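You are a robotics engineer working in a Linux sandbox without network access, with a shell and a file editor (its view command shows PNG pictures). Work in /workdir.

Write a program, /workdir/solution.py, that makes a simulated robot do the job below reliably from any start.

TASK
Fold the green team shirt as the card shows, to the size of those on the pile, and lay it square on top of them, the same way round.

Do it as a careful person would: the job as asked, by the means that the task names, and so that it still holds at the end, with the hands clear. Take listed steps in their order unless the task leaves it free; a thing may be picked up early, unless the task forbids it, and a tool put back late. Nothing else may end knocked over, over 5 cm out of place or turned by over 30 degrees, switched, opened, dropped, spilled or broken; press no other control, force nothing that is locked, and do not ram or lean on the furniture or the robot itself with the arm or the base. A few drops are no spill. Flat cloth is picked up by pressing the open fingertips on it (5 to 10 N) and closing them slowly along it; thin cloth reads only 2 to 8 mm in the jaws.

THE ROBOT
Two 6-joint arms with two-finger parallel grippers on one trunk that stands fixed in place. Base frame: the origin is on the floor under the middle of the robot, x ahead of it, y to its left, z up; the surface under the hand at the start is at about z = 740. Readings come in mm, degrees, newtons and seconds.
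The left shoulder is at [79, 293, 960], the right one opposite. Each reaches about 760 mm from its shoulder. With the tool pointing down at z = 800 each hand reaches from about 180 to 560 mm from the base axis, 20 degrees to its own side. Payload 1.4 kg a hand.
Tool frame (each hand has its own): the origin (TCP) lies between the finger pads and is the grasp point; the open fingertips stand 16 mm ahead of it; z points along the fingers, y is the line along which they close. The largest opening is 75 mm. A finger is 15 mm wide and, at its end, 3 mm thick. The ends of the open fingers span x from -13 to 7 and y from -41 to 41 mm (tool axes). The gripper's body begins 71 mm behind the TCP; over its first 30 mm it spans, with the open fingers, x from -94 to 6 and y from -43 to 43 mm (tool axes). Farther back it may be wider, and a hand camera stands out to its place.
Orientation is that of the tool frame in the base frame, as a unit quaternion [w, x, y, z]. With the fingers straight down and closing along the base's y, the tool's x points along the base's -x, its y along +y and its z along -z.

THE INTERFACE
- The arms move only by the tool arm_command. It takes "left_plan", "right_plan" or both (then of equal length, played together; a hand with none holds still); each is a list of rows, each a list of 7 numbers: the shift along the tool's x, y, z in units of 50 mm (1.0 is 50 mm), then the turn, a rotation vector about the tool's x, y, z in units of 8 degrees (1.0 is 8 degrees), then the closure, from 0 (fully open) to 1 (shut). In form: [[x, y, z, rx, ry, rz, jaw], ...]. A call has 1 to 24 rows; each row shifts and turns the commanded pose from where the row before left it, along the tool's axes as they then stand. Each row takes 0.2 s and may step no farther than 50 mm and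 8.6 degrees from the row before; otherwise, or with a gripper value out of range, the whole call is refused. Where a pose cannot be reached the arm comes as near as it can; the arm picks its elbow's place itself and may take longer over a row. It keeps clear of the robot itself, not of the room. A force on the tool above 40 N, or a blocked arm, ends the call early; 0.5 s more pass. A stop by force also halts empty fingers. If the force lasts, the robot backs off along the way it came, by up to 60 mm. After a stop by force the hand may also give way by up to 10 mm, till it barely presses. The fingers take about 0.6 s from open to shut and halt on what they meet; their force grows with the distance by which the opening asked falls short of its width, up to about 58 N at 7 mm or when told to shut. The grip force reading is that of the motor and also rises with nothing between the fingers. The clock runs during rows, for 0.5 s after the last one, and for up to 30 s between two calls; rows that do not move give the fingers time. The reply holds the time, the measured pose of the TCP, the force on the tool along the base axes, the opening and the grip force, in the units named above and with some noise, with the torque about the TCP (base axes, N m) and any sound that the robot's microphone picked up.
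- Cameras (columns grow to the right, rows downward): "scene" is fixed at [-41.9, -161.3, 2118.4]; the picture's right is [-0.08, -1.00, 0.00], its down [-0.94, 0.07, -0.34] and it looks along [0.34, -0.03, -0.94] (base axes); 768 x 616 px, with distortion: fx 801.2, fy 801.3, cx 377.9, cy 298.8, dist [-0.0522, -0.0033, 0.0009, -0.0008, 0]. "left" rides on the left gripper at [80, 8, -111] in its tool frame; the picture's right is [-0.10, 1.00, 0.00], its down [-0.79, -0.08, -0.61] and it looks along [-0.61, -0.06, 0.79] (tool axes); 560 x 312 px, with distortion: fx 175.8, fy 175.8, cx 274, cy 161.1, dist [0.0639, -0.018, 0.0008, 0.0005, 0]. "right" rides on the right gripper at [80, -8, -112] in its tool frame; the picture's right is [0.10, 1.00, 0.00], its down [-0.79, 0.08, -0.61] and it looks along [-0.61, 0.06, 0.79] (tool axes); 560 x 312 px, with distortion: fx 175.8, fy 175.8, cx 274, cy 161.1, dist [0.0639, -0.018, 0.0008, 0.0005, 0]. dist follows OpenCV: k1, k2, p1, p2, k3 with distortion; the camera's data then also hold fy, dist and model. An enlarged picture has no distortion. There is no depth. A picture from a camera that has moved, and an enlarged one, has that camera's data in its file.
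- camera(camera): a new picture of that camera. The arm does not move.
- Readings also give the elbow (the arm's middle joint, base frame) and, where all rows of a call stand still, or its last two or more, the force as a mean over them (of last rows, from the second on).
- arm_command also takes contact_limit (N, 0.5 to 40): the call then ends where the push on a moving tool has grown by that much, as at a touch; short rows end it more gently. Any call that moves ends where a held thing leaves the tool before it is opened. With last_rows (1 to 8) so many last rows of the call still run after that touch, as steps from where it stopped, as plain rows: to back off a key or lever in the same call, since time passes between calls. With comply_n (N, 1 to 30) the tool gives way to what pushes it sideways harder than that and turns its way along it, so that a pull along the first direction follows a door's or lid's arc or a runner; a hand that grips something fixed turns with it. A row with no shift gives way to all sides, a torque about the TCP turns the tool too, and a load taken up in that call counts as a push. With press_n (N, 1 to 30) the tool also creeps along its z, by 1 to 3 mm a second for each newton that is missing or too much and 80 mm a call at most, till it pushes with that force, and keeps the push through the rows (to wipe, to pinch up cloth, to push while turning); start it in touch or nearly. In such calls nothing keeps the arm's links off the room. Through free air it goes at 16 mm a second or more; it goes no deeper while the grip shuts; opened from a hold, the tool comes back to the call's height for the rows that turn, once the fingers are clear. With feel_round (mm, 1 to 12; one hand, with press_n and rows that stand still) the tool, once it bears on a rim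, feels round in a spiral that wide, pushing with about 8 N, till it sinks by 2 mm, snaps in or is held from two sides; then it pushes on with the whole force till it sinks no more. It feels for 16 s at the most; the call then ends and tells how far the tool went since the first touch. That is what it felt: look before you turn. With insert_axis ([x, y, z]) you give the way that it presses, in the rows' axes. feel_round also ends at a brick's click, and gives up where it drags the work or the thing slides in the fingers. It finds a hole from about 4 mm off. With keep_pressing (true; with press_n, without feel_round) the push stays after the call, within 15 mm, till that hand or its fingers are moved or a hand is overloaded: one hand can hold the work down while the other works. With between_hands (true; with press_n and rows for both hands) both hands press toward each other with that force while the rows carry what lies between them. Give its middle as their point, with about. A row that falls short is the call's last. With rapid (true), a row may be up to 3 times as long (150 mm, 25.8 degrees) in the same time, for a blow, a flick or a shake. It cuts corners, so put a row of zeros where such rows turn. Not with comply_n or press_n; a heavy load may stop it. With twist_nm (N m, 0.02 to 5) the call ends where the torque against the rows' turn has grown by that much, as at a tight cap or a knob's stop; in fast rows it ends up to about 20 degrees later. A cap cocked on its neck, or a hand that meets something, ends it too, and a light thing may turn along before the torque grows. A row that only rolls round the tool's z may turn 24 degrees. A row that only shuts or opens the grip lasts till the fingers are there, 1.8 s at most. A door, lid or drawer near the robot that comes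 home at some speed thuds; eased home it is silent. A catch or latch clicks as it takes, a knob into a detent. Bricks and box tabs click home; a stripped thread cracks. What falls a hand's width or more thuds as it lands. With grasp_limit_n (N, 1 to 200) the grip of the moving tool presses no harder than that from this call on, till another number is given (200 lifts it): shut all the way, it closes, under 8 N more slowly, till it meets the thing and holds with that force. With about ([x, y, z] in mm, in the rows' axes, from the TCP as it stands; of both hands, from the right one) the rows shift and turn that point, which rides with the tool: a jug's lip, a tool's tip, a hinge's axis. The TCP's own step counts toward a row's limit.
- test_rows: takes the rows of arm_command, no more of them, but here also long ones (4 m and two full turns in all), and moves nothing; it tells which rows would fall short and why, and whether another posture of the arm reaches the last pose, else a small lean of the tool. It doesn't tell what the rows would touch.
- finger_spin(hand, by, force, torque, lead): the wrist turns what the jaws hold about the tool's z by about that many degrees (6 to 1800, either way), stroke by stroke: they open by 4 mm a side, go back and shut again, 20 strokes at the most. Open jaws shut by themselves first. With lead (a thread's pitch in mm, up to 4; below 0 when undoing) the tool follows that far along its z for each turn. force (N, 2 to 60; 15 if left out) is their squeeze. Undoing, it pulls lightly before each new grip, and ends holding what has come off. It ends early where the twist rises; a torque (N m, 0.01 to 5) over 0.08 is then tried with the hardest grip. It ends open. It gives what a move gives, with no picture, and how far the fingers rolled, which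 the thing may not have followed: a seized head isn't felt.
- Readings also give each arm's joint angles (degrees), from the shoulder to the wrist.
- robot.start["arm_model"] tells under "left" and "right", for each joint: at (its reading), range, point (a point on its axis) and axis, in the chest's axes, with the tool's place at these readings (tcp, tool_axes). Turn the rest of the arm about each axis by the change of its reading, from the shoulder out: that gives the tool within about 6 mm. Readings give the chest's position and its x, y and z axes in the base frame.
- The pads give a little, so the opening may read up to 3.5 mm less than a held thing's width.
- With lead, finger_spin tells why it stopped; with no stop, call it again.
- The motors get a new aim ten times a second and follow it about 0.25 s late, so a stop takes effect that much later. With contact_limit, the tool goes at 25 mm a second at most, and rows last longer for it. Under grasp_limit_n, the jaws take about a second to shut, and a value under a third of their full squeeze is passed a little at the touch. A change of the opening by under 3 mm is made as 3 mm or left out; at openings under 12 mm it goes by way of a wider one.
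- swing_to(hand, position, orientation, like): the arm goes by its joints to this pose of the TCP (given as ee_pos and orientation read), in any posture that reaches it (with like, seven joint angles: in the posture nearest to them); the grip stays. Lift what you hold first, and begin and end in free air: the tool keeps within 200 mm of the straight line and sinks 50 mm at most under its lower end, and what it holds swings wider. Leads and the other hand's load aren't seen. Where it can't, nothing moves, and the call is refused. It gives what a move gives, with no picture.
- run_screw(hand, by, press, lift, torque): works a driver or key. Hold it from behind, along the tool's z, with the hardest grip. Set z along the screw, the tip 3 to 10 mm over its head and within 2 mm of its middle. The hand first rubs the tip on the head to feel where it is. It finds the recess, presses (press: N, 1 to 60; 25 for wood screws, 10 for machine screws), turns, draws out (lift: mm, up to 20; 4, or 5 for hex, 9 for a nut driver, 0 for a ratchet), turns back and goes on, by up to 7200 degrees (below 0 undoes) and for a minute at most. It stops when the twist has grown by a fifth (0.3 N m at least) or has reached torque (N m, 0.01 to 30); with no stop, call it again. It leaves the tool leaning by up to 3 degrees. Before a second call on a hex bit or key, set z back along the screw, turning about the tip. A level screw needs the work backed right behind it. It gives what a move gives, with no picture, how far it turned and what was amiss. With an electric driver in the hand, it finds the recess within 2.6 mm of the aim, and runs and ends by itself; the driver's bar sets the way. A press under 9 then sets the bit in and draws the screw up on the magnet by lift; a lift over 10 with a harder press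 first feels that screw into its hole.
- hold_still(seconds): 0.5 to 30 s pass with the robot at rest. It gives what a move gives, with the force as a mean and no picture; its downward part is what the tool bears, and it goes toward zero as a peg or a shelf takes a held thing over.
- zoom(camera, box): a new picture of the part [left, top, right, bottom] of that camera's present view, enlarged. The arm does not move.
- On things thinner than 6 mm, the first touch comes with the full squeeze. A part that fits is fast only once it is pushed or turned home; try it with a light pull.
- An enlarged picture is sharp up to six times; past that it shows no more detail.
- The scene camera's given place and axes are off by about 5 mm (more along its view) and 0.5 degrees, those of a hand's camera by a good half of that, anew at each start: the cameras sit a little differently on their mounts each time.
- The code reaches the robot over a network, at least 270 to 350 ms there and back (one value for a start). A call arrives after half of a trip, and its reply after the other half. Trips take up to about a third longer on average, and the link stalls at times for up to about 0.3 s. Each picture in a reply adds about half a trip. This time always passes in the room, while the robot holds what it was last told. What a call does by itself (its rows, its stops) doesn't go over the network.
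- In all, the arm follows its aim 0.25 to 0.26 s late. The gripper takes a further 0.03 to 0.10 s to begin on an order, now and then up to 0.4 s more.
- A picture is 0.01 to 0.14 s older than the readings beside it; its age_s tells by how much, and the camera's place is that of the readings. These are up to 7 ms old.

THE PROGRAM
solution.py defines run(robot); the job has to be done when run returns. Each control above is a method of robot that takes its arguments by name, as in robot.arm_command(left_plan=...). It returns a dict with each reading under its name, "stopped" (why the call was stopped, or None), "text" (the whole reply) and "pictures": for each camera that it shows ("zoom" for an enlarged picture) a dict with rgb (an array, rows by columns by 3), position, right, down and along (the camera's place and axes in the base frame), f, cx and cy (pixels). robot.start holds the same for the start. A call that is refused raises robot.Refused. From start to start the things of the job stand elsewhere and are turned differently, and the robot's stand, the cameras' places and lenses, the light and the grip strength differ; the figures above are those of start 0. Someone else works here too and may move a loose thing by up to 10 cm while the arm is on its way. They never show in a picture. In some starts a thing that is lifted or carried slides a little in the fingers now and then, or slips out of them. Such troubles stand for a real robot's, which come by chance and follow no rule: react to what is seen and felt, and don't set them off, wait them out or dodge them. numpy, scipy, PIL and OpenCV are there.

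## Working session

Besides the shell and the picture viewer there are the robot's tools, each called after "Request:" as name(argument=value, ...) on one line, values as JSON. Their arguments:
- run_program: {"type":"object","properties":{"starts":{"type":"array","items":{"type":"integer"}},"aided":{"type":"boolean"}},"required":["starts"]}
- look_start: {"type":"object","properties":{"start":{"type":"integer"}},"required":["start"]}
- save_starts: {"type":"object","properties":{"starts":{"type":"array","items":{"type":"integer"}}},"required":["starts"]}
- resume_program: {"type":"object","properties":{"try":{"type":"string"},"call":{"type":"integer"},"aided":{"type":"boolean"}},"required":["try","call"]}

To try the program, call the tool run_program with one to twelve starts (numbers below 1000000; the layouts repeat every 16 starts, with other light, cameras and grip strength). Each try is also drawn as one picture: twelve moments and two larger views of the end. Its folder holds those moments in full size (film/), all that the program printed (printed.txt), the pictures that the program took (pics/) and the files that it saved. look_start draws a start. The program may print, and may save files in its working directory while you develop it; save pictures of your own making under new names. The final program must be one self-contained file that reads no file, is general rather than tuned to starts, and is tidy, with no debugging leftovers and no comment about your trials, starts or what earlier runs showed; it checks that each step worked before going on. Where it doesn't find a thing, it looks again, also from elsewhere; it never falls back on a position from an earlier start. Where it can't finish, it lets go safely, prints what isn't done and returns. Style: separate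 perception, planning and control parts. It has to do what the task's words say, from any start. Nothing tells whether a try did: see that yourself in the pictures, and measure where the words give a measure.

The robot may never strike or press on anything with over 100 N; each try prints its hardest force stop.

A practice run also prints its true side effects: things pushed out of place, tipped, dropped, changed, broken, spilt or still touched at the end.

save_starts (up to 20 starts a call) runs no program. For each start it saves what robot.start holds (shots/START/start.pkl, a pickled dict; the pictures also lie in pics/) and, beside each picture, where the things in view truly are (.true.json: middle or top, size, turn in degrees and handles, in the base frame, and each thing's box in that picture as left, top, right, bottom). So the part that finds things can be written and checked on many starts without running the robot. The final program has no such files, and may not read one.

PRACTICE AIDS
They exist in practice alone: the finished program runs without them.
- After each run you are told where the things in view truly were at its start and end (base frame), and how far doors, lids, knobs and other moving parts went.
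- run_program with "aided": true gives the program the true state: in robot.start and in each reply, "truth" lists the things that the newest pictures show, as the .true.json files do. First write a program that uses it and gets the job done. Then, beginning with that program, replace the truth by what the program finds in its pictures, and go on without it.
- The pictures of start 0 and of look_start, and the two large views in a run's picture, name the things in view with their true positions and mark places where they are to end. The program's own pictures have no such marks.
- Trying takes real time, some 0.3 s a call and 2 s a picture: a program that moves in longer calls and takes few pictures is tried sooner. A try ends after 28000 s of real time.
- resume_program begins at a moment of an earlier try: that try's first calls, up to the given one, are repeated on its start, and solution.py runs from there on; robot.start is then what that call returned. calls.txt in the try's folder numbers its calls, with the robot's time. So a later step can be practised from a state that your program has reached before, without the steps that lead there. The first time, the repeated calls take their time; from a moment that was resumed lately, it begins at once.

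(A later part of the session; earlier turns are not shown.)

View /tmp/m0.png

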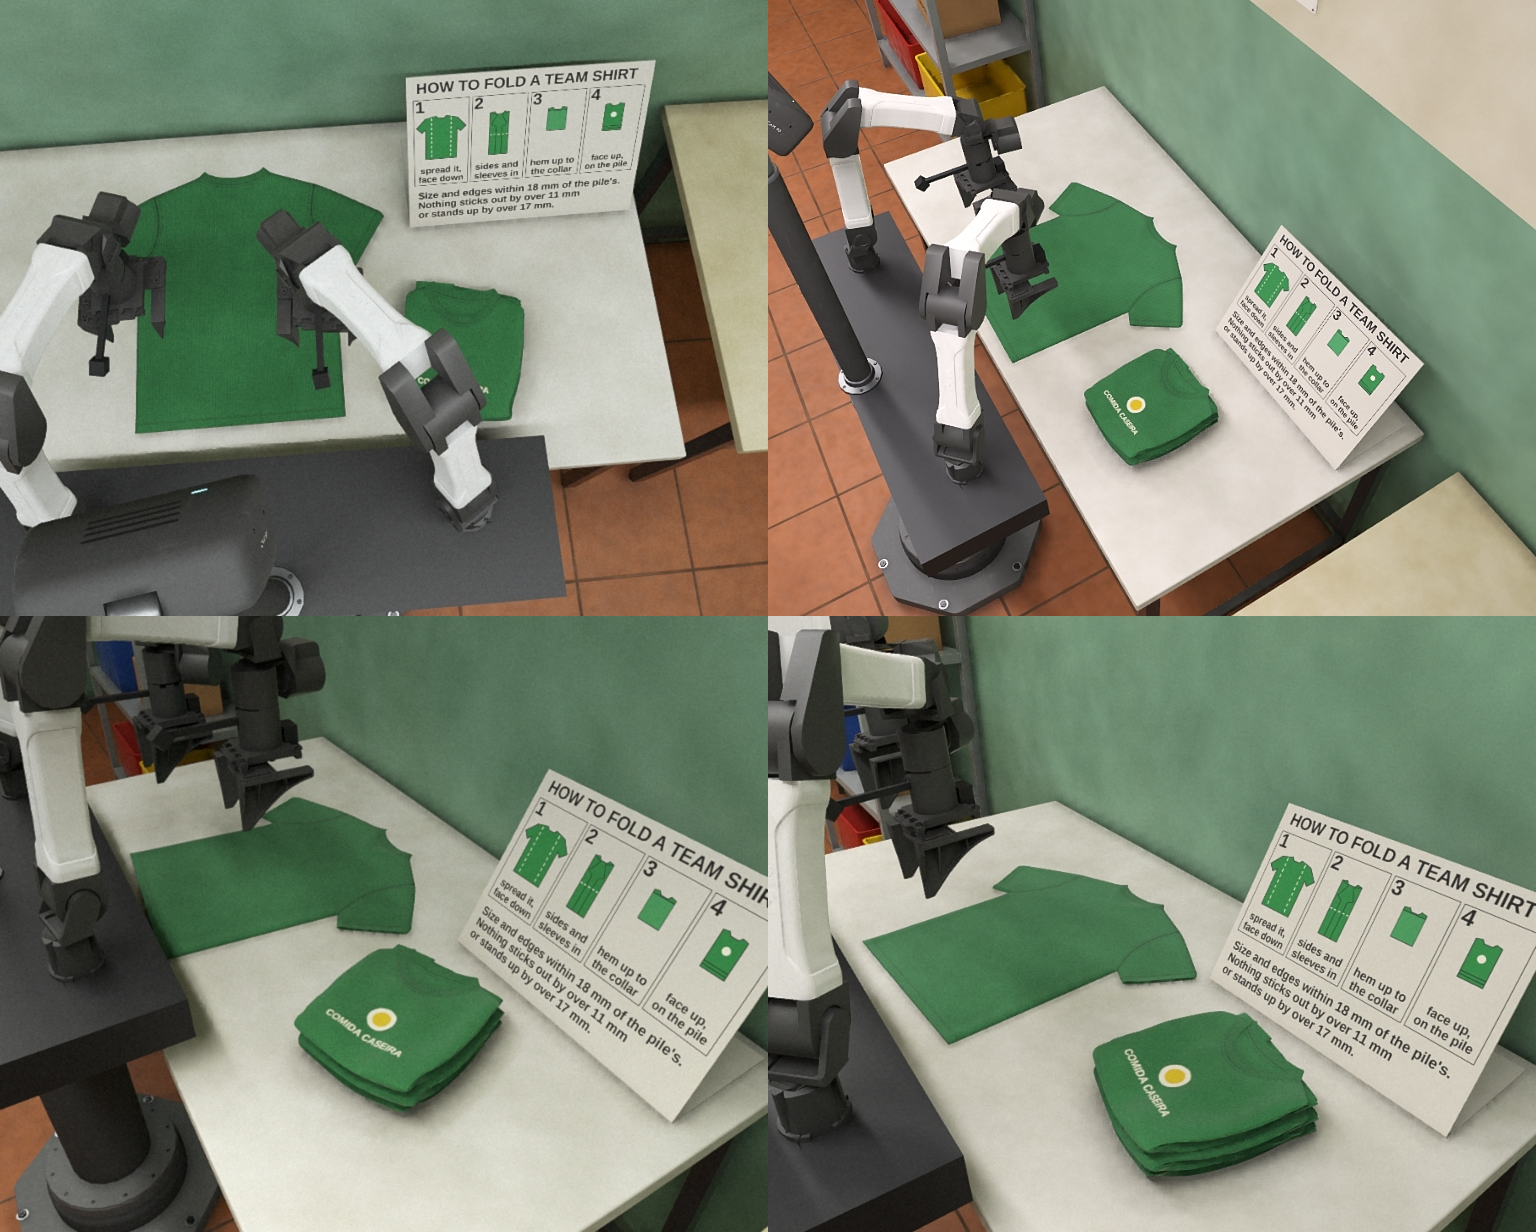

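View /tmp/m1.png

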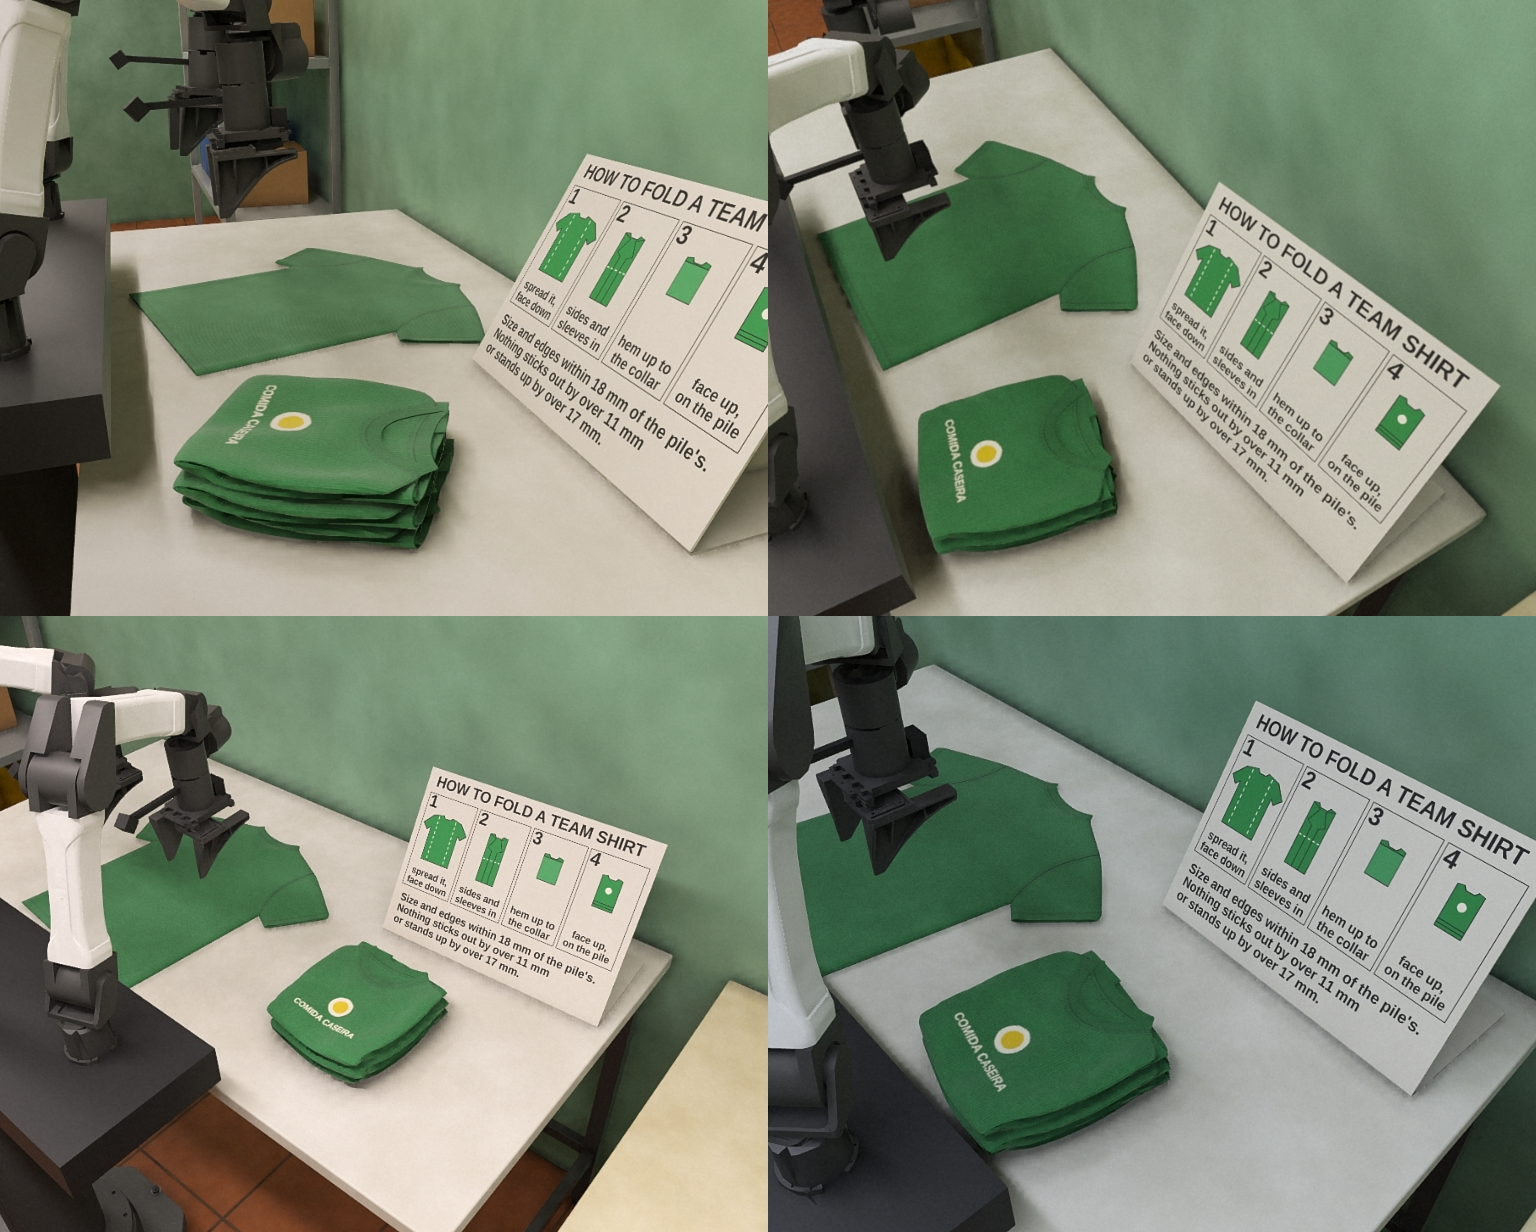

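View /tmp/m2.png

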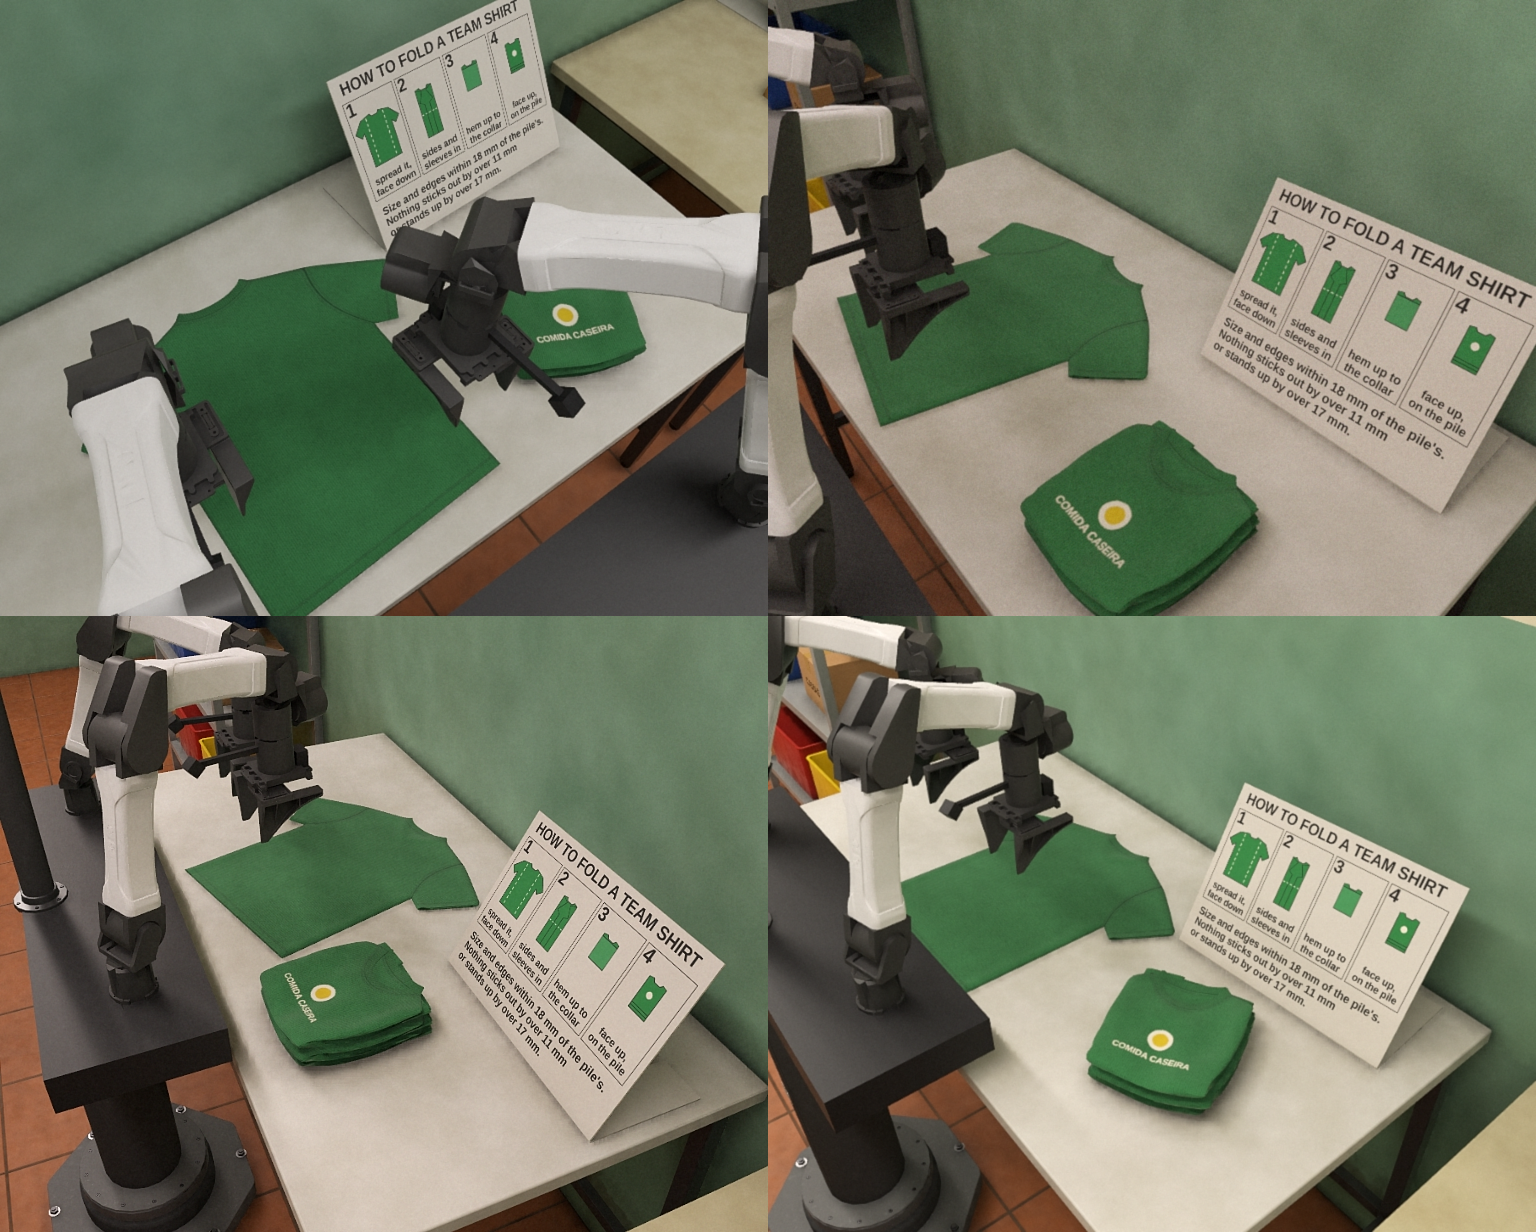

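View /tmp/m3.png

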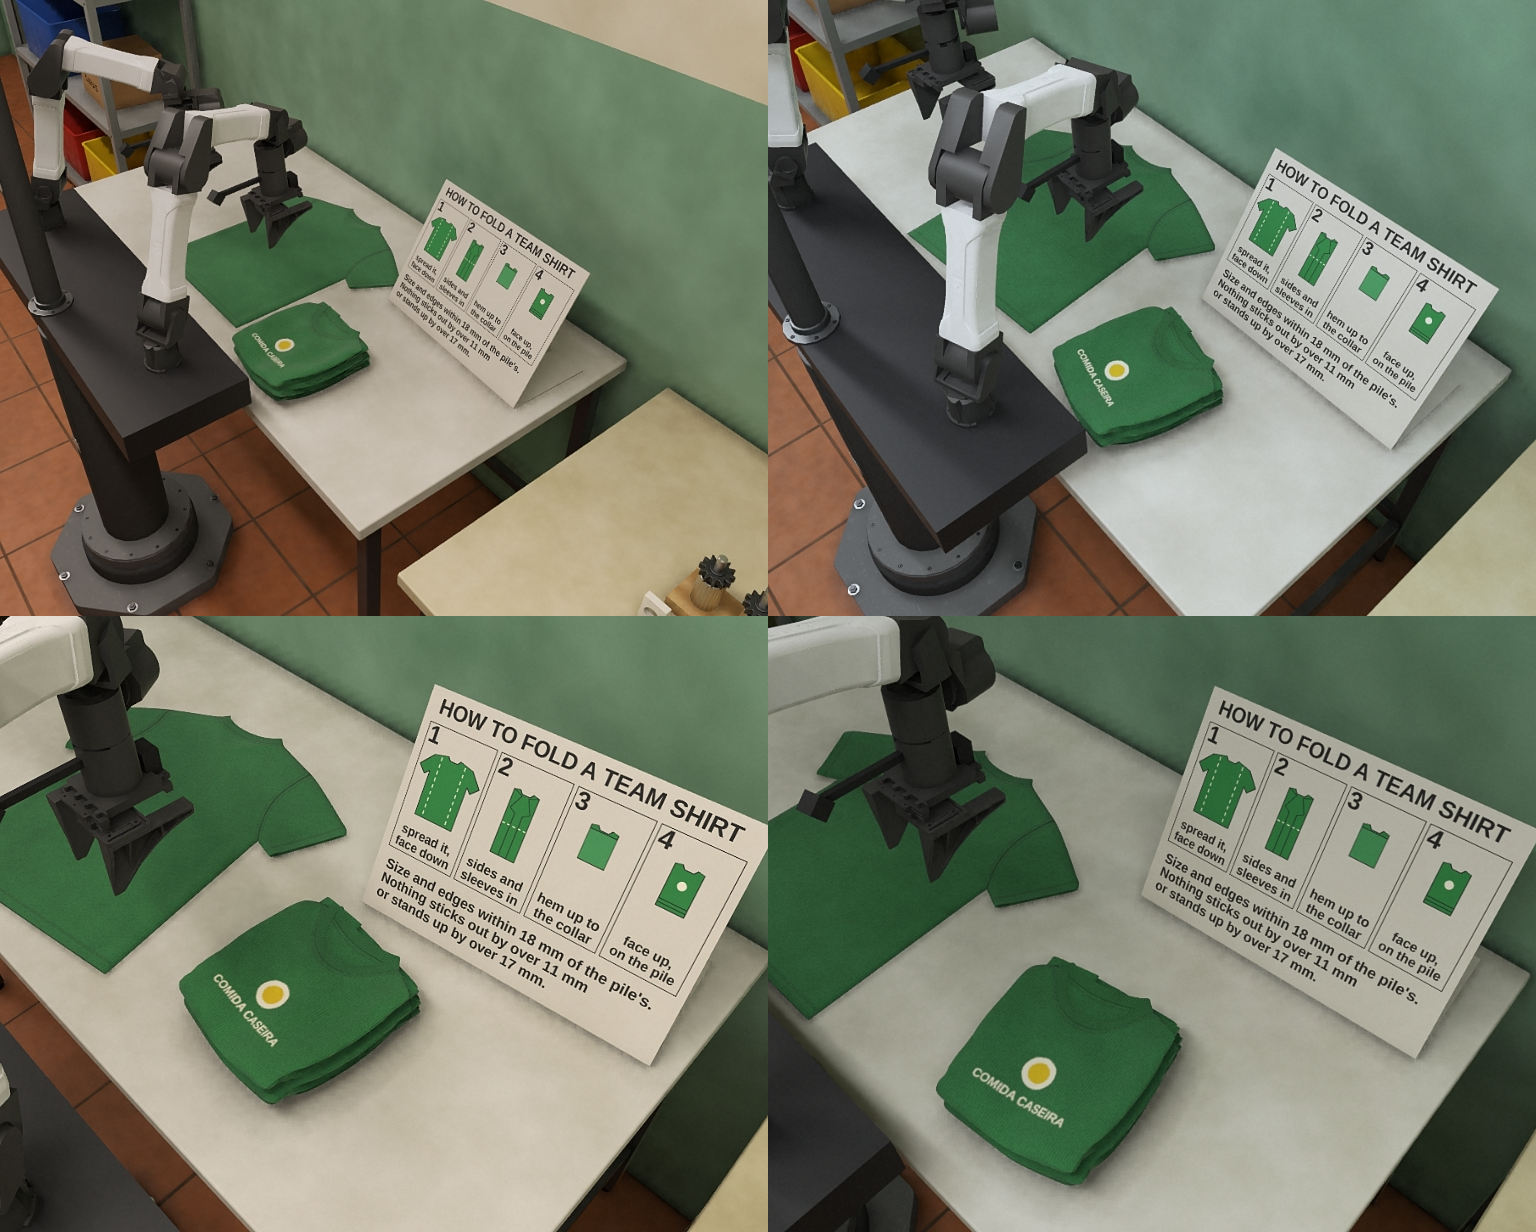

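```bash
mkdir -p /workdir/dev && cd /workdir && cat > solution.py <<'EOF'
import numpy as np, time, json
from scipy.spatial.transform import Rotation as Rot
def run(robot):
    print(dir(robot))
    print(robot.start.keys())
    t=time.time()
    def show(r):
        print(round(time.time()-t,1), r['time'], r['right_ee_pos'], r['right_orientation'], r['right_ft_force'], r['right_opening'], r['stopped'], list(r.get('pictures',{}).keys()))
    r=robot.arm_command(right_plan=[[0,0,0,0,0,0,0]]*2); show(r); print(r['text']); print(r.keys()); print(r.get('truth'))
    r=robot.arm_command(right_plan=[[-0.5,0,0.5,0,0,0,0]]*4); show(r)
    r=robot.arm_command(right_plan=[[0,0,0,0,0,0,0]]*2); show(r)
    r=robot.arm_command(right_plan=[[0,0,0,0,0,0,0]]*2); show(r)
    r=robot.arm_command(right_plan=[[0.5,0,-0.5,0,0,0,0]]*4); show(r)
    r=robot.arm_command(right_plan=[[0,0,0,0,0,0,0]]*2); show(r)
    r=robot.arm_command(right_plan=[[0,0,0.5,0,0,0,0]]*6); show(r)
    r=robot.arm_command(right_plan=[[0,0,0.1,0,0,0,0]]*14, contact_limit=6); show(r); print(r['text'])
    r=robot.arm_command(right_plan=[[0,0,0,0,0,0,0]]*5+[[0,0,0,0,0,0,(i+1)/12] for i in range(12)]+[[0,0,0,0,0,0,1]]*3, press_n=7); show(r); print(r['text'])
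    r=robot.arm_command(right_plan=[[0,0,-0.3,0,0,0,1]]*6); show(r); print(r['text']); print(r.get('truth'))
    r=robot.test_rows(right_plan=[[-10,0,0,0,0,0,1]]); print(r)
    r=robot.camera(camera='scene'); show(r); print(r.get('truth'))
    r=robot.hold_still(seconds=1); show(r); print(r.get('truth'))
    r=robot.arm_command(right_plan=[[0,0,0,0,0,0,0]]*6); show(r); print(r['text']); print(r.get('truth'))
EOF
```

```text
(no output)
```

Request:
run_program(starts=[1], aided=true)

```text
start 1: the program crashed; ended at 27 s after 12 calls; force stops 0; side effects: uniforme is still touched; picture: runs/002_start1/film.png
truly, at the start (base frame, mm): green team shirt middle [518.0, 131.0, 742.0], its own corners (two of the hem, then the upper outer ends) [[255.0, -47.0, 742.0], [262.0, 318.0, 743.0], [650.0, 403.0, 743.0], [640.0, -146.0, 743.0]], the middle of its top edge [742.0, 127.0, 742.0], 100% lying open; folded team shirt middle [454.0, -311.0, 792.0], turned -87.0 degrees; folded team shirt middle [461.0, -314.0, 771.0], turned -86.0 degrees; folded team shirt middle [465.0, -310.0, 750.0], turned -88.0 degrees
truly, at the end (base frame, mm): green team shirt middle [496.0, 107.0, 747.0], its own corners (two of the hem, then the upper outer ends) [[258.0, -54.0, 809.0], [229.0, 267.0, 742.0], [611.0, 387.0, 742.0], [628.0, -160.0, 742.0]], the middle of its top edge [718.0, 116.0, 742.0], 100% lying open; folded team shirt middle [454.0, -311.0, 792.0], turned -87.0 degrees; folded team shirt middle [461.0, -314.0, 771.0], turned -86.0 degrees; folded team shirt middle [465.0, -310.0, 750.0], turned -88.0 degrees
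top_z': 822.0, 'own_corners': [[258.0, -54.0, 809.0], [229.0, 267.0, 742.0], [611.0, 387.0, 742.0], [628.0, -160.0, 742.0]], 'lies_open': 1.0, 'neck': [718.0, 116.0, 742.0]}, {'name': 'folded team shirt', 'centre': [454.0, -311.0, 792.0], 'size': [215.0, 244.0, 21.0], 'yaw': -87.0, 'tilt': 0, 'foot_top_z': [781.0, 802.0]}, {'name': 'folded team shirt', 'centre': [461.0, -314.0, 771.0], 'size': [215.0, 244.0, 21.0], 'yaw': -86.0, 'tilt': 0, 'foot_top_z': [759.0, 783.0]}, {'name': 'folded team shirt', 'centre': [465.0, -310.0, 750.0], 'size': [215.0, 244.0, 21.0], 'yaw': -88.0, 'tilt': 0, 'foot_top_z': [738.0, 762.0]}]
{'stopped': None, 'text': 'right hand would fall short: row 1 (row 1: joint 4 at its end (1 is at the shoulder); short by 295.0 mm and 0.0 degrees; no clear posture reaches the last pose from here)', 'right hand would fall short': 'row 1 (row 1: joint 4 at its end (1 is at the shoulder); short by 295.0 mm and 0.0 degrees; no clear posture reaches the last pose from here)', 'truth': [{'name': 'green team shirt', 'centre': [496.0, 107.0, 747.0], 'corners': [[229.0, 267.0, 742.0], [258.0, -54.0, 809.0], [628.0, -160.0, 742.0], [611.0, 387.0, 742.0]], 'top_z': 822.0, 'own_corners': [[258.0, -54.0, 809.0], [229.0, 267.0, 742.0], [611.0, 387.0, 742.0], [628.0, -160.0, 742.0]], 'lies_open': 1.0, 'neck': [718.0, 116.0, 742.0]}, {'name': 'folded team shirt', 'centre': [454.0, -311.0, 792.0], 'size': [215.0, 244.0, 21.0], 'yaw': -87.0, 'tilt': 0, 'foot_top_z': [781.0, 802.0]}, {'name': 'folded team shirt', 'centre': [461.0, -314.0, 771.0], 'size': [215.0, 244.0, 21.0], 'yaw': -86.0, 'tilt': 0, 'foot_top_z': [759.0, 783.0]}, {'name': 'folded team shirt', 'centre': [465.0, -310.0, 750.0], 'size': [215.0, 244.0, 21.0], 'yaw': -88.0, 'tilt': 0, 'foot_top_z': [738.0, 762.0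]}], 'pictures': {}}
Traceback (most recent call last):
  File "solution.py", line 20, in run
    r=robot.camera(camera='scene'); show(r); print(r.get('truth'))
                                    ~~~~^^^
  File "solution.py", line 8, in show
    print(round(time.time()-t,1), r['time'], r['right_ee_pos'], r['right_orientation'], r['right_ft_force'], r['right_opening'], r['stopped'], list(r.get('pictures',{}).keys()))
                                  ~^^^^^^^^
KeyError: 'time'
```

```bash
cd /workdir; ls
```

```text
dev
pics
runs
shots
solution.py
start0
```

```bash
cd /workdir/runs/002_start1; ls -la . film pics; cat calls.txt; cut -c1-400 printed.txt
```

```text
.:
total 964
drwxr-xr-x 4 agent agent   4096 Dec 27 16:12 .
drwxr-xr-x 3 agent agent   4096 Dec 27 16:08 ..
-rw-r--r-- 1 agent agent    242 Jan  1  1970 calls.txt
drwxr-xr-x 2 agent agent   4096 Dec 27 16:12 film
-rw-r--r-- 1 agent agent 949496 Jan  1  1970 film.png
drwxr-xr-x 2 agent agent   4096 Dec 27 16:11 pics
-rw-r--r-- 1 agent agent   9112 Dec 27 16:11 printed.txt
-rw-r--r-- 1 agent agent   1566 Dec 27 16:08 solution.py

film:
total 2864
drwxr-xr-x 2 agent agent   4096 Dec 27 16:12 .
drwxr-xr-x 4 agent agent   4096 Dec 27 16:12 ..
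-rw-r--r-- 1 agent agent 242971 Jan  1  1970 00_0s.png
-rw-r--r-- 1 agent agent 242971 Jan  1  1970 01_0s.png
-rw-r--r-- 1 agent agent 240878 Jan  1  1970 02_5s.png
-rw-r--r-- 1 agent agent 240878 Jan  1  1970 03_5s.png
-rw-r--r-- 1 agent agent 239462 Jan  1  1970 04_10s.png
-rw-r--r-- 1 agent agent 239462 Jan  1  1970 05_10s.png
-rw-r--r-- 1 agent agent 239662 Jan  1  1970 06_24s.png
-rw-r--r-- 1 agent agent 239662 Jan  1  1970 07_24s.png
-rw-r--r-- 1 agent agent 243370 Jan  1  1970 08_26s.png
-rw-r--r-- 1 agent agent 243370 Jan  1  1970 09_26s.png
-rw-r--r-- 1 agent agent 243641 Jan  1  1970 10_27s.png
-rw-r--r-- 1 agent agent 243641 Jan  1  1970 11_27s.png

pics:
total 1760
drwxr-xr-x 2 agent agent   4096 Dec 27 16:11 .
drwxr-xr-x 4 agent agent   4096 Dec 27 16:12 ..
-rw-r--r-- 1 agent agent    273 Jan  1  1970 000_left.json
-rw-r--r-- 1 agent agent 279493 Jan  1  1970 000_left.png
-rw-r--r-- 1 agent agent    273 Jan  1  1970 000_right.json
-rw-r--r-- 1 agent agent 223947 Jan  1  1970 000_right.png
-rw-r--r-- 1 agent agent    277 Jan  1  1970 000_scene.json
-rw-r--r-- 1 agent agent 632405 Jan  1  1970 000_scene.png
-rw-r--r-- 1 agent agent    277 Jan  1  1970 015_scene.json
-rw-r--r-- 1 agent agent 632011 Jan  1  1970 015_scene.png
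1 1.1 s arm_command
2 2.8 s arm_command
3 4.0 s arm_command
4 5.3 s arm_command
5 7.1 s arm_command
6 8.4 s arm_command
7 10.4 s arm_command
8 13.7 s arm_command
9 23.5 s arm_command
10 25.5 s arm_command
11 25.9 s test_rows
12 26.2 s camera
['Refused', '__class__', '__delattr__', '__dict__', '__dir__', '__doc__', '__eq__', '__firstlineno__', '__format__', '__ge__', '__getattr__', '__getattribute__', '__getstate__', '__gt__', '__hash__', '__init__', '__init_subclass__', '__le__', '__lt__', '__module__', '__ne__', '__new__', '__reduce__', '__reduce_ex__', '__repr__', '__setattr__', '__sizeof__', '__static_attributes__', '__str__', '__s
dict_keys(['stopped', 'text', 'time', 'left_ee_pos', 'left_orientation', 'left_ft_force', 'left_moment', 'left_opening', 'left_finger_force', 'left_joint angles', 'left_elbow', 'right_ee_pos', 'right_orientation', 'right_ft_force', 'right_moment', 'right_opening', 'right_finger_force', 'right_joint angles', 'right_elbow', 'chest position', 'chest axes', 'truth', 'pictures', 'arm_model'])
1.5 1.1 [270.7, -43.3, 951.8] [0.003, -0.001, 1.0, 0.001] [-0.2, 0.8, -0.3] 75.0 None []
time: 1.1
left_ee_pos: [314.8, 231.4, 951.8]
left_orientation: [-0.014, 0.0, 1.0, 0.0]
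left_ft_force: [0.1, 0.4, 0.4]
left_mean force: [-0.13, -0.03, -0.2]
left_moment: [0.01, -0.03, 0.02]
left_opening: 75.0
left_finger_force: 0.0
left_joint angles: [12.7, 9.3, 0.0, 101.3, 71.0, 89.6, 12.7]
left_elbow: [121.2, 285.9, 1221.0]
right_ee_pos: [270.7, -43.3, 951.8]
right_orientation: [0.003, -0.001, 1.0, 0.001]
right_ft_force: [-0.2, 0.8, -0.3]
right_mean force: [0.09, 0.05, -0.3]
right_moment: [0.03, 0.02, 0.0]
right_opening: 75.0
right_finger_force: 0.0
right_joint angles: [45.3, 19.6, 0.0, 87.9, 72.2, 90.2, 45.2]
right_elbow: [136.1, -223.2, 1208.9]
right joints allow a turn about the tool's z of: [70.0, -170.0]
chest position: [0.1, -0.1, 960.1]
chest axes: [[1.0, 0.0, 0.0], [0.0, 1.0, 0.0], [0.0, 0.0, 1.0]]
dict_keys(['stopped', 'text', 'time', 'left_ee_pos', 'left_orientation', 'left_ft_force', 'left_mean force', 'left_moment', 'left_opening', 'left_finger_force', 'left_joint angles', 'left_elbow', 'right_ee_pos', 'right_orientation', 'right_ft_force', 'right_mean force', 'right_moment', 'right_opening', 'right_finger_force', 'right_joint angles', 'right_elbow', "right joints allow a turn about the 
[{'name': 'green team shirt', 'centre': [518.0, 131.0, 742.0], 'corners': [[262.0, 318.0, 743.0], [255.0, -47.0, 742.0], [640.0, -146.0, 743.0], [650.0, 403.0, 743.0]], 'top_z': 747.0, 'own_corners': [[255.0, -47.0, 742.0], [262.0, 318.0, 743.0], [650.0, 403.0, 743.0], [640.0, -146.0, 743.0]], 'lies_open': 1.0, 'neck': [742.0, 127.0, 742.0]}, {'name': 'folded team shirt', 'centre': [454.0, -311.0,
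3.7 2.8 [368.3, -43.5, 853.5] [0.003, 0.0, 1.0, 0.0] [-6.1, -3.9, 0.0] 75.0 None []
5.2 4.0 [368.2, -44.0, 853.8] [0.003, 0.0, 1.0, 0.0] [-2.1, -1.9, 0.4] 75.0 None []
6.9 5.3 [368.3, -43.9, 853.8] [0.003, 0.0, 1.0, 0.0] [-2.4, -1.3, -0.9] 75.0 None []
10.4 7.1 [274.0, -42.5, 950.5] [0.004, 0.0, 1.0, 0.003] [5.3, 5.8, 1.4] 75.0 None []
12.3 8.4 [273.4, -42.4, 949.9] [0.004, -0.001, 1.0, 0.002] [1.9, 1.2, -0.2] 75.0 None []
15.5 10.4 [271.9, -41.9, 804.3] [0.004, -0.001, 1.0, 0.003] [0.8, 0.5, 2.3] 75.0 None []
36.0 13.7 [272.0, -42.7, 761.2] [0.002, -0.001, 1.0, 0.001] [0.3, -1.2, 1.4] 75.0 stopped in row 12 (right hand): the force on the tool changed by as much as was asked; the commanded pose now lies on the row's line, as far along as the tool got []
time: 13.7
left_ee_pos: [314.8, 231.3, 951.8]
left_orientation: [-0.013, 0.0, 1.0, 0.0]
left_ft_force: [0.3, -0.3, -0.9]
left_moment: [0.02, 0.0, -0.02]
left_opening: 75.0
left_finger_force: 0.1
left_joint angles: [12.7, 9.3, 0.0, 101.3, 71.0, 89.6, 12.7]
left_elbow: [121.2, 285.9, 1221.0]
right_ee_pos: [272.0, -42.7, 761.2]
right_orientation: [0.002, -0.001, 1.0, 0.001]
right_ft_force: [0.3, -1.2, 1.4]
right_moment: [-0.02, 0.04, 0.02]
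right_opening: 75.0
right_finger_force: 0.1
right_joint angles: [45.2, 36.4, 0.0, 110.0, 33.4, 90.0, 45.1]
right_elbow: [184.0, -175.1, 1172.7]
right joints allow a turn about the tool's z of: [70.0, -130.0]
chest position: [0.1, -0.1, 960.1]
chest axes: [[1.0, 0.0, 0.0], [0.0, 1.0, 0.0], [0.0, 0.0, 1.0]]
stopped in row 12 (right hand): the force on the tool changed by as much as was asked; the commanded pose now lies on the row's line, as far along as the tool got
138.4 23.5 [275.4, -28.3, 757.7] [0.003, 0.0, 0.999, 0.033] [-0.5, -0.2, 10.5] 3.9 None []
time: 23.5
left_ee_pos: [314.8, 231.3, 951.8]
left_orientation: [-0.013, 0.0, 1.0, 0.0]
left_ft_force: [0.1, 0.2, 0.5]
left_mean force: [-0.16, 0.04, -0.05]
left_moment: [0.04, -0.04, 0.01]
left_opening: 75.0
left_finger_force: 0.1
left_joint angles: [12.7, 9.3, 0.0, 101.3, 71.0, 89.6, 12.7]
left_elbow: [121.2, 285.9, 1221.0]
right_ee_pos: [275.4, -28.3, 757.7]
right_orientation: [0.003, 0.0, 0.999, 0.033]
right_ft_force: [-0.5, -0.2, 10.5]
right_mean force: [-0.48, -0.42, 9.31]
right_moment: [0.03, 0.0, 0.0]
right_opening: 3.9
right_finger_force: 7.7
right_joint angles: [45.3, 37.1, 0.0, 109.8, 30.1, 87.7, 45.4]
right_elbow: [186.1, -173.1, 1171.0]
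right joints allow a turn about the tool's z of: [70.0, -170.0]
chest position: [0.0, -0.1, 960.1]
chest axes: [[1.0, 0.0, 0.0001], [0.0, 1.0, 0.0], [-0.0001, 0.0, 1.0]]
157.2 25.5 [270.0, -41.5, 825.4] [0.0, 0.0, 1.0, 0.007] [0.2, 0.6, -2.1] 3.9 None []
time: 25.5
left_ee_pos: [314.8, 231.3, 951.8]
left_orientation: [-0.013, 0.0, 1.0, 0.0]
left_ft_force: [-0.7, -0.5, -0.3]
left_moment: [0.03, -0.02, 0.01]
left_opening: 75.0
left_finger_force: 0.0
left_joint angles: [12.7, 9.3, 0.0, 101.3, 71.0, 89.6, 12.7]
left_elbow: [121.2, 285.9, 1221.0]
right_ee_pos: [270.0, -41.5, 825.4]
right_orientation: [0.0, 0.0, 1.0, 0.007]
right_ft_force: [0.2, 0.6, -2.1]
right_moment: [0.14, 0.02, -0.02]
right_opening: 3.9
right_finger_force: 7.1
right_joint angles: [45.2, 27.7, 0.0, 106.6, 45.2, 89.4, 45.3]
right_elbow: [161.0, -199.0, 1194.1]
right joints allow a turn about the tool's z of: [70.0, -170.0]
chest position: [0.1, -0.1, 960.1]
chest axes: [[1.0, 0.0, 0.0], [0.0, 1.0, 0.0], [0.0, 0.0, 1.0]]
[{'name': 'green team shirt', 'centre': [496.0, 107.0, 747.0], 'corners': [[229.0, 267.0, 742.0], [258.0, -54.0, 809.0], [628.0, -160.0, 742.0], [611.0, 387.0, 742.0]], 'top_z': 822.0, 'own_corners': [[258.0, -54.0, 809.0], [229.0, 267.0, 742.0], [611.0, 387.0, 742.0], [628.0, -160.0, 742.0]], 'lies_open': 1.0, 'neck': [718.0, 116.0, 742.0]}, {'name': 'folded team shirt', 'centre': [454.0, -311.0,
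{'stopped': None, 'text': 'right hand would fall short: row 1 (row 1: joint 4 at its end (1 is at the shoulder); short by 295.0 mm and 0.0 degrees; no clear posture reaches the last pose from here)', 'right hand would fall short': 'row 1 (row 1: joint 4 at its end (1 is at the shoulder); short by 295.0 mm and 0.0 degrees; no clear posture reaches the last pose from here)', 'truth': [{'name': 'gree
Traceback (most recent call last):
  File "solution.py", line 20, in run
    r=robot.camera(camera='scene'); show(r); print(r.get('truth'))
                                    ~~~~^^^
  File "solution.py", line 8, in show
    print(round(time.time()-t,1), r['time'], r['right_ee_pos'], r['right_orientation'], r['right_ft_force'], r['right_opening'], r['stopped'], list(r.get('pictures',{}).keys()))
                                  ~^^^^^^^^
KeyError: 'time'
```

View /workdir/runs/002_start1/film.png

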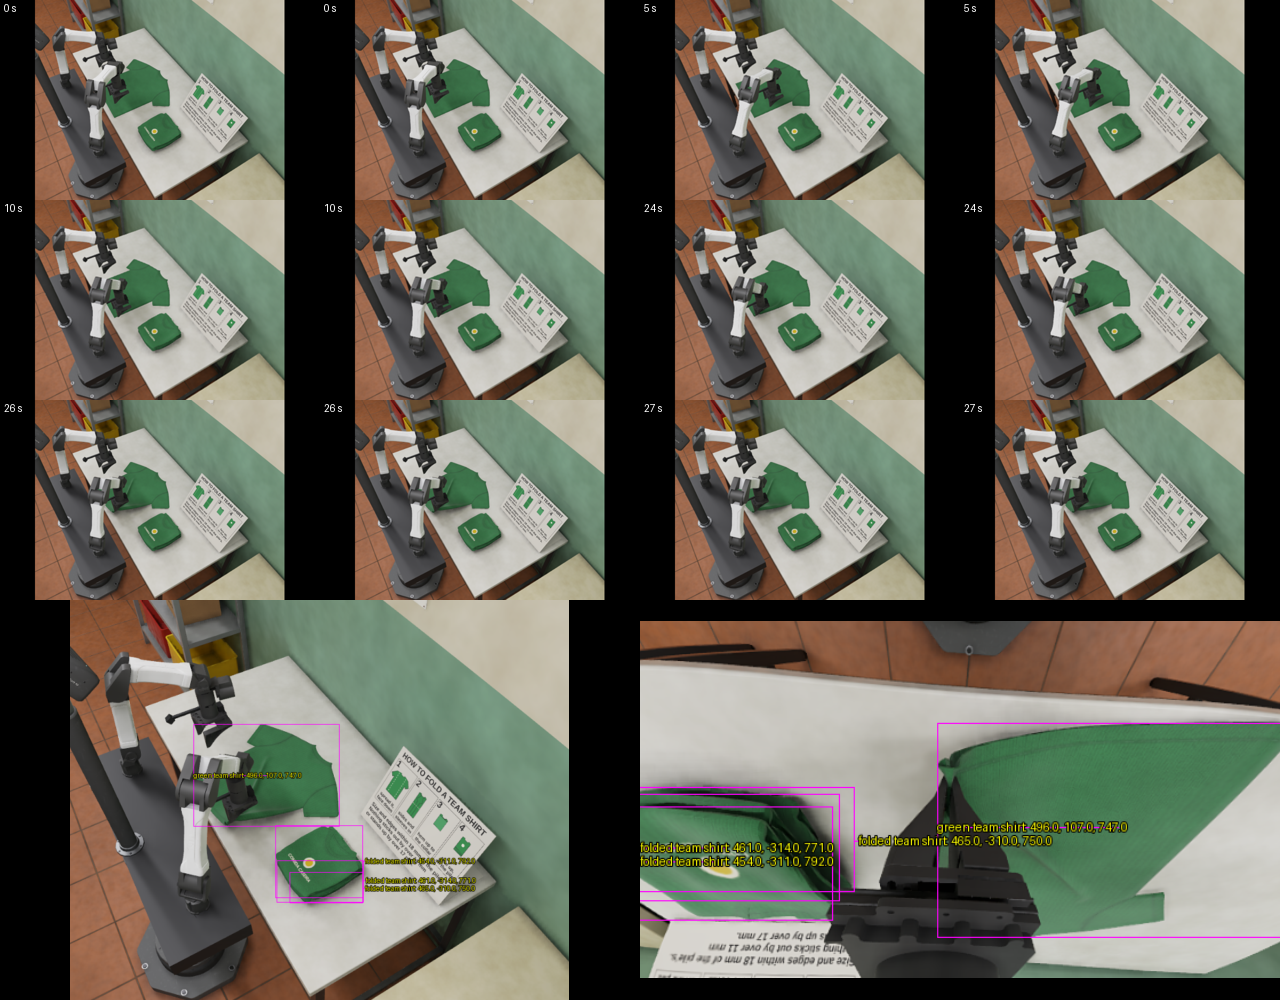

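```bash
cd /workdir/dev && cat > util.py <<'EOF'
import numpy as np, cv2, json, pickle
from PIL import Image
def loadpic(path):
    d=json.load(open(path+'.json')); d={k:(np.array(v) if isinstance(v,list) else v) for k,v in d.items()}
    d['rgb']=np.array(Image.open(path+'.png').convert('RGB')); return d
def project(c,P):
    P=np.asarray(P,float)-c['position']
    x=P@c['right'];y=P@c['down'];z=P@c['along']
    z=np.where(z>1,z,np.nan)
    x=x/z;y=y/z
    k1,k2,p1,p2,k3=c.get('dist',np.zeros(5))
    r2=x*x+y*y; g=1+k1*r2+k2*r2*r2+k3*r2**3
    g=np.where(r2<3.6,g,np.nan)
    u=x*g+2*p1*x*y+p2*(r2+2*x*x); v=y*g+p1*(r2+2*y*y)+2*p2*x*y
    return np.stack([u*c['f']+c['cx'],v*c.get('fy',c['f'])+c['cy']],-1)
def top(c,z=742,x0=100,x1=900,y0=-800,y1=550,res=2):
    X,Y=np.meshgrid(np.arange(x1,x0,-res),np.arange(y1,y0,-res),indexing='ij')
    uv=np.nan_to_num(project(c,np.stack([X,Y,np.full(X.shape,z)],-1)),nan=-10).astype(np.float32)
    return cv2.remap(c['rgb'],uv[...,0],uv[...,1],cv2.INTER_LINEAR)
def truth(s): return json.load(open(f'/workdir/shots/{s}/pics/000_scene.true.json'))['things']
EOF
python3 -c "
from util import *
ims=[]
for s in range(16):
    c=loadpic(f'../shots/{s}/pics/000_scene'); im=top(c,res=3)
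    T=truth(s)
    for p in T[0]['own_corners']+[T[0]['neck']]:
        cv2.circle(im,(int((550-p[1])/3),int((900-p[0])/3)),3,(255,0,0),-1)
    for b in (300,-300): cv2.circle(im,(int((550-b)/3),int((900-110)/3)),3,(0,0,255),-1)
    cv2.putText(im,str(s),(5,20),0,0.7,(255,255,0),2)
    ims.append(im)
    o=np.array(T[0]['own_corners']); h=(o[0]+o[1])/2; n=np.array(T[0]['neck'])
    print(s,c['position'],round(c['f']),'hem',h[:2],'yaw',round(np.degrees(np.arctan2(*(n-h)[1::-1])),1),'pile',T[1]['centre'],T[1]['yaw']+90)
Image.fromarray(np.vstack([np.hstack(ims[i*4:i*4+4]) for i in range(4)])).save('/tmp/a.png')
"
```

```text
0 [ -41.9 -161.3 2118.4] 801 hem [239.5  63.5] yaw 0.4 pile [334.0, -324.0, 792.0] -13.0
1 [   -6.3 -1078.6  2222.7] 801 hem [258.5 135.5] yaw -1.0 pile [454.0, -311.0, 792.0] 3.0
2 [   65.2 -1062.1  1404. ] 673 hem [194.5 -13. ] yaw -5.5 pile [411.0, -517.0, 792.0] 21.0
3 [  47.1 -889.9 1352.1] 675 hem [238.5  55.5] yaw 3.3 pile [461.0, -420.0, 792.0] -12.0
4 [  202.5 -1071.2  1154.2] 762 hem [223.5   9.5] yaw 11.9 pile [355.0, -439.0, 792.0] -29.0
5 [ 240.7 -808.  1569.5] 716 hem [196. 125.] yaw 4.4 pile [323.0, -308.0, 792.0] -10.0
6 [ -268.8 -1076.9  1658.2] 801 hem [224.5  57.5] yaw -5.6 pile [406.0, -473.0, 792.0] -1.0
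7 [   4.2 -755.4 1458.9] 801 hem [203.5 213. ] yaw -10.6 pile [320.0, -271.0, 792.0] -11.0
8 [  90.6  210.6 1668.3] 700 hem [280.5  56. ] yaw 3.2 pile [434.0, -356.0, 792.0] -22.0
9 [  87.6 -741.1 1457.3] 693 hem [285. 206.] yaw -11.3 pile [418.0, -345.0, 792.0] 1.0
10 [   39.  -1236.6  1617.9] 801 hem [267.5  -3. ] yaw 14.9 pile [361.0, -353.0, 792.0] 2.0
11 [ -165.9 -1192.   1665.9] 801 hem [200.  -65.5] yaw -0.3 pile [393.0, -559.0, 792.0] 28.0
12 [ -295.1 -1406.7  1853.9] 801 hem [272.5  15. ] yaw 0.9 pile [331.0, -337.0, 792.0] -2.0
13 [-175.8 -949.3 1819.3] 801 hem [230.5  25.5] yaw 5.9 pile [319.0, -358.0, 792.0] -13.0
14 [ 105.3 -716.9 1553.4] 801 hem [273.5 127. ] yaw 8.9 pile [439.0, -268.0, 792.0] -6.0
15 [  83.8 -833.9 1574.4] 801 hem [201.   22.5] yaw 0.5 pile [361.0, -452.0, 792.0] 11.0
```

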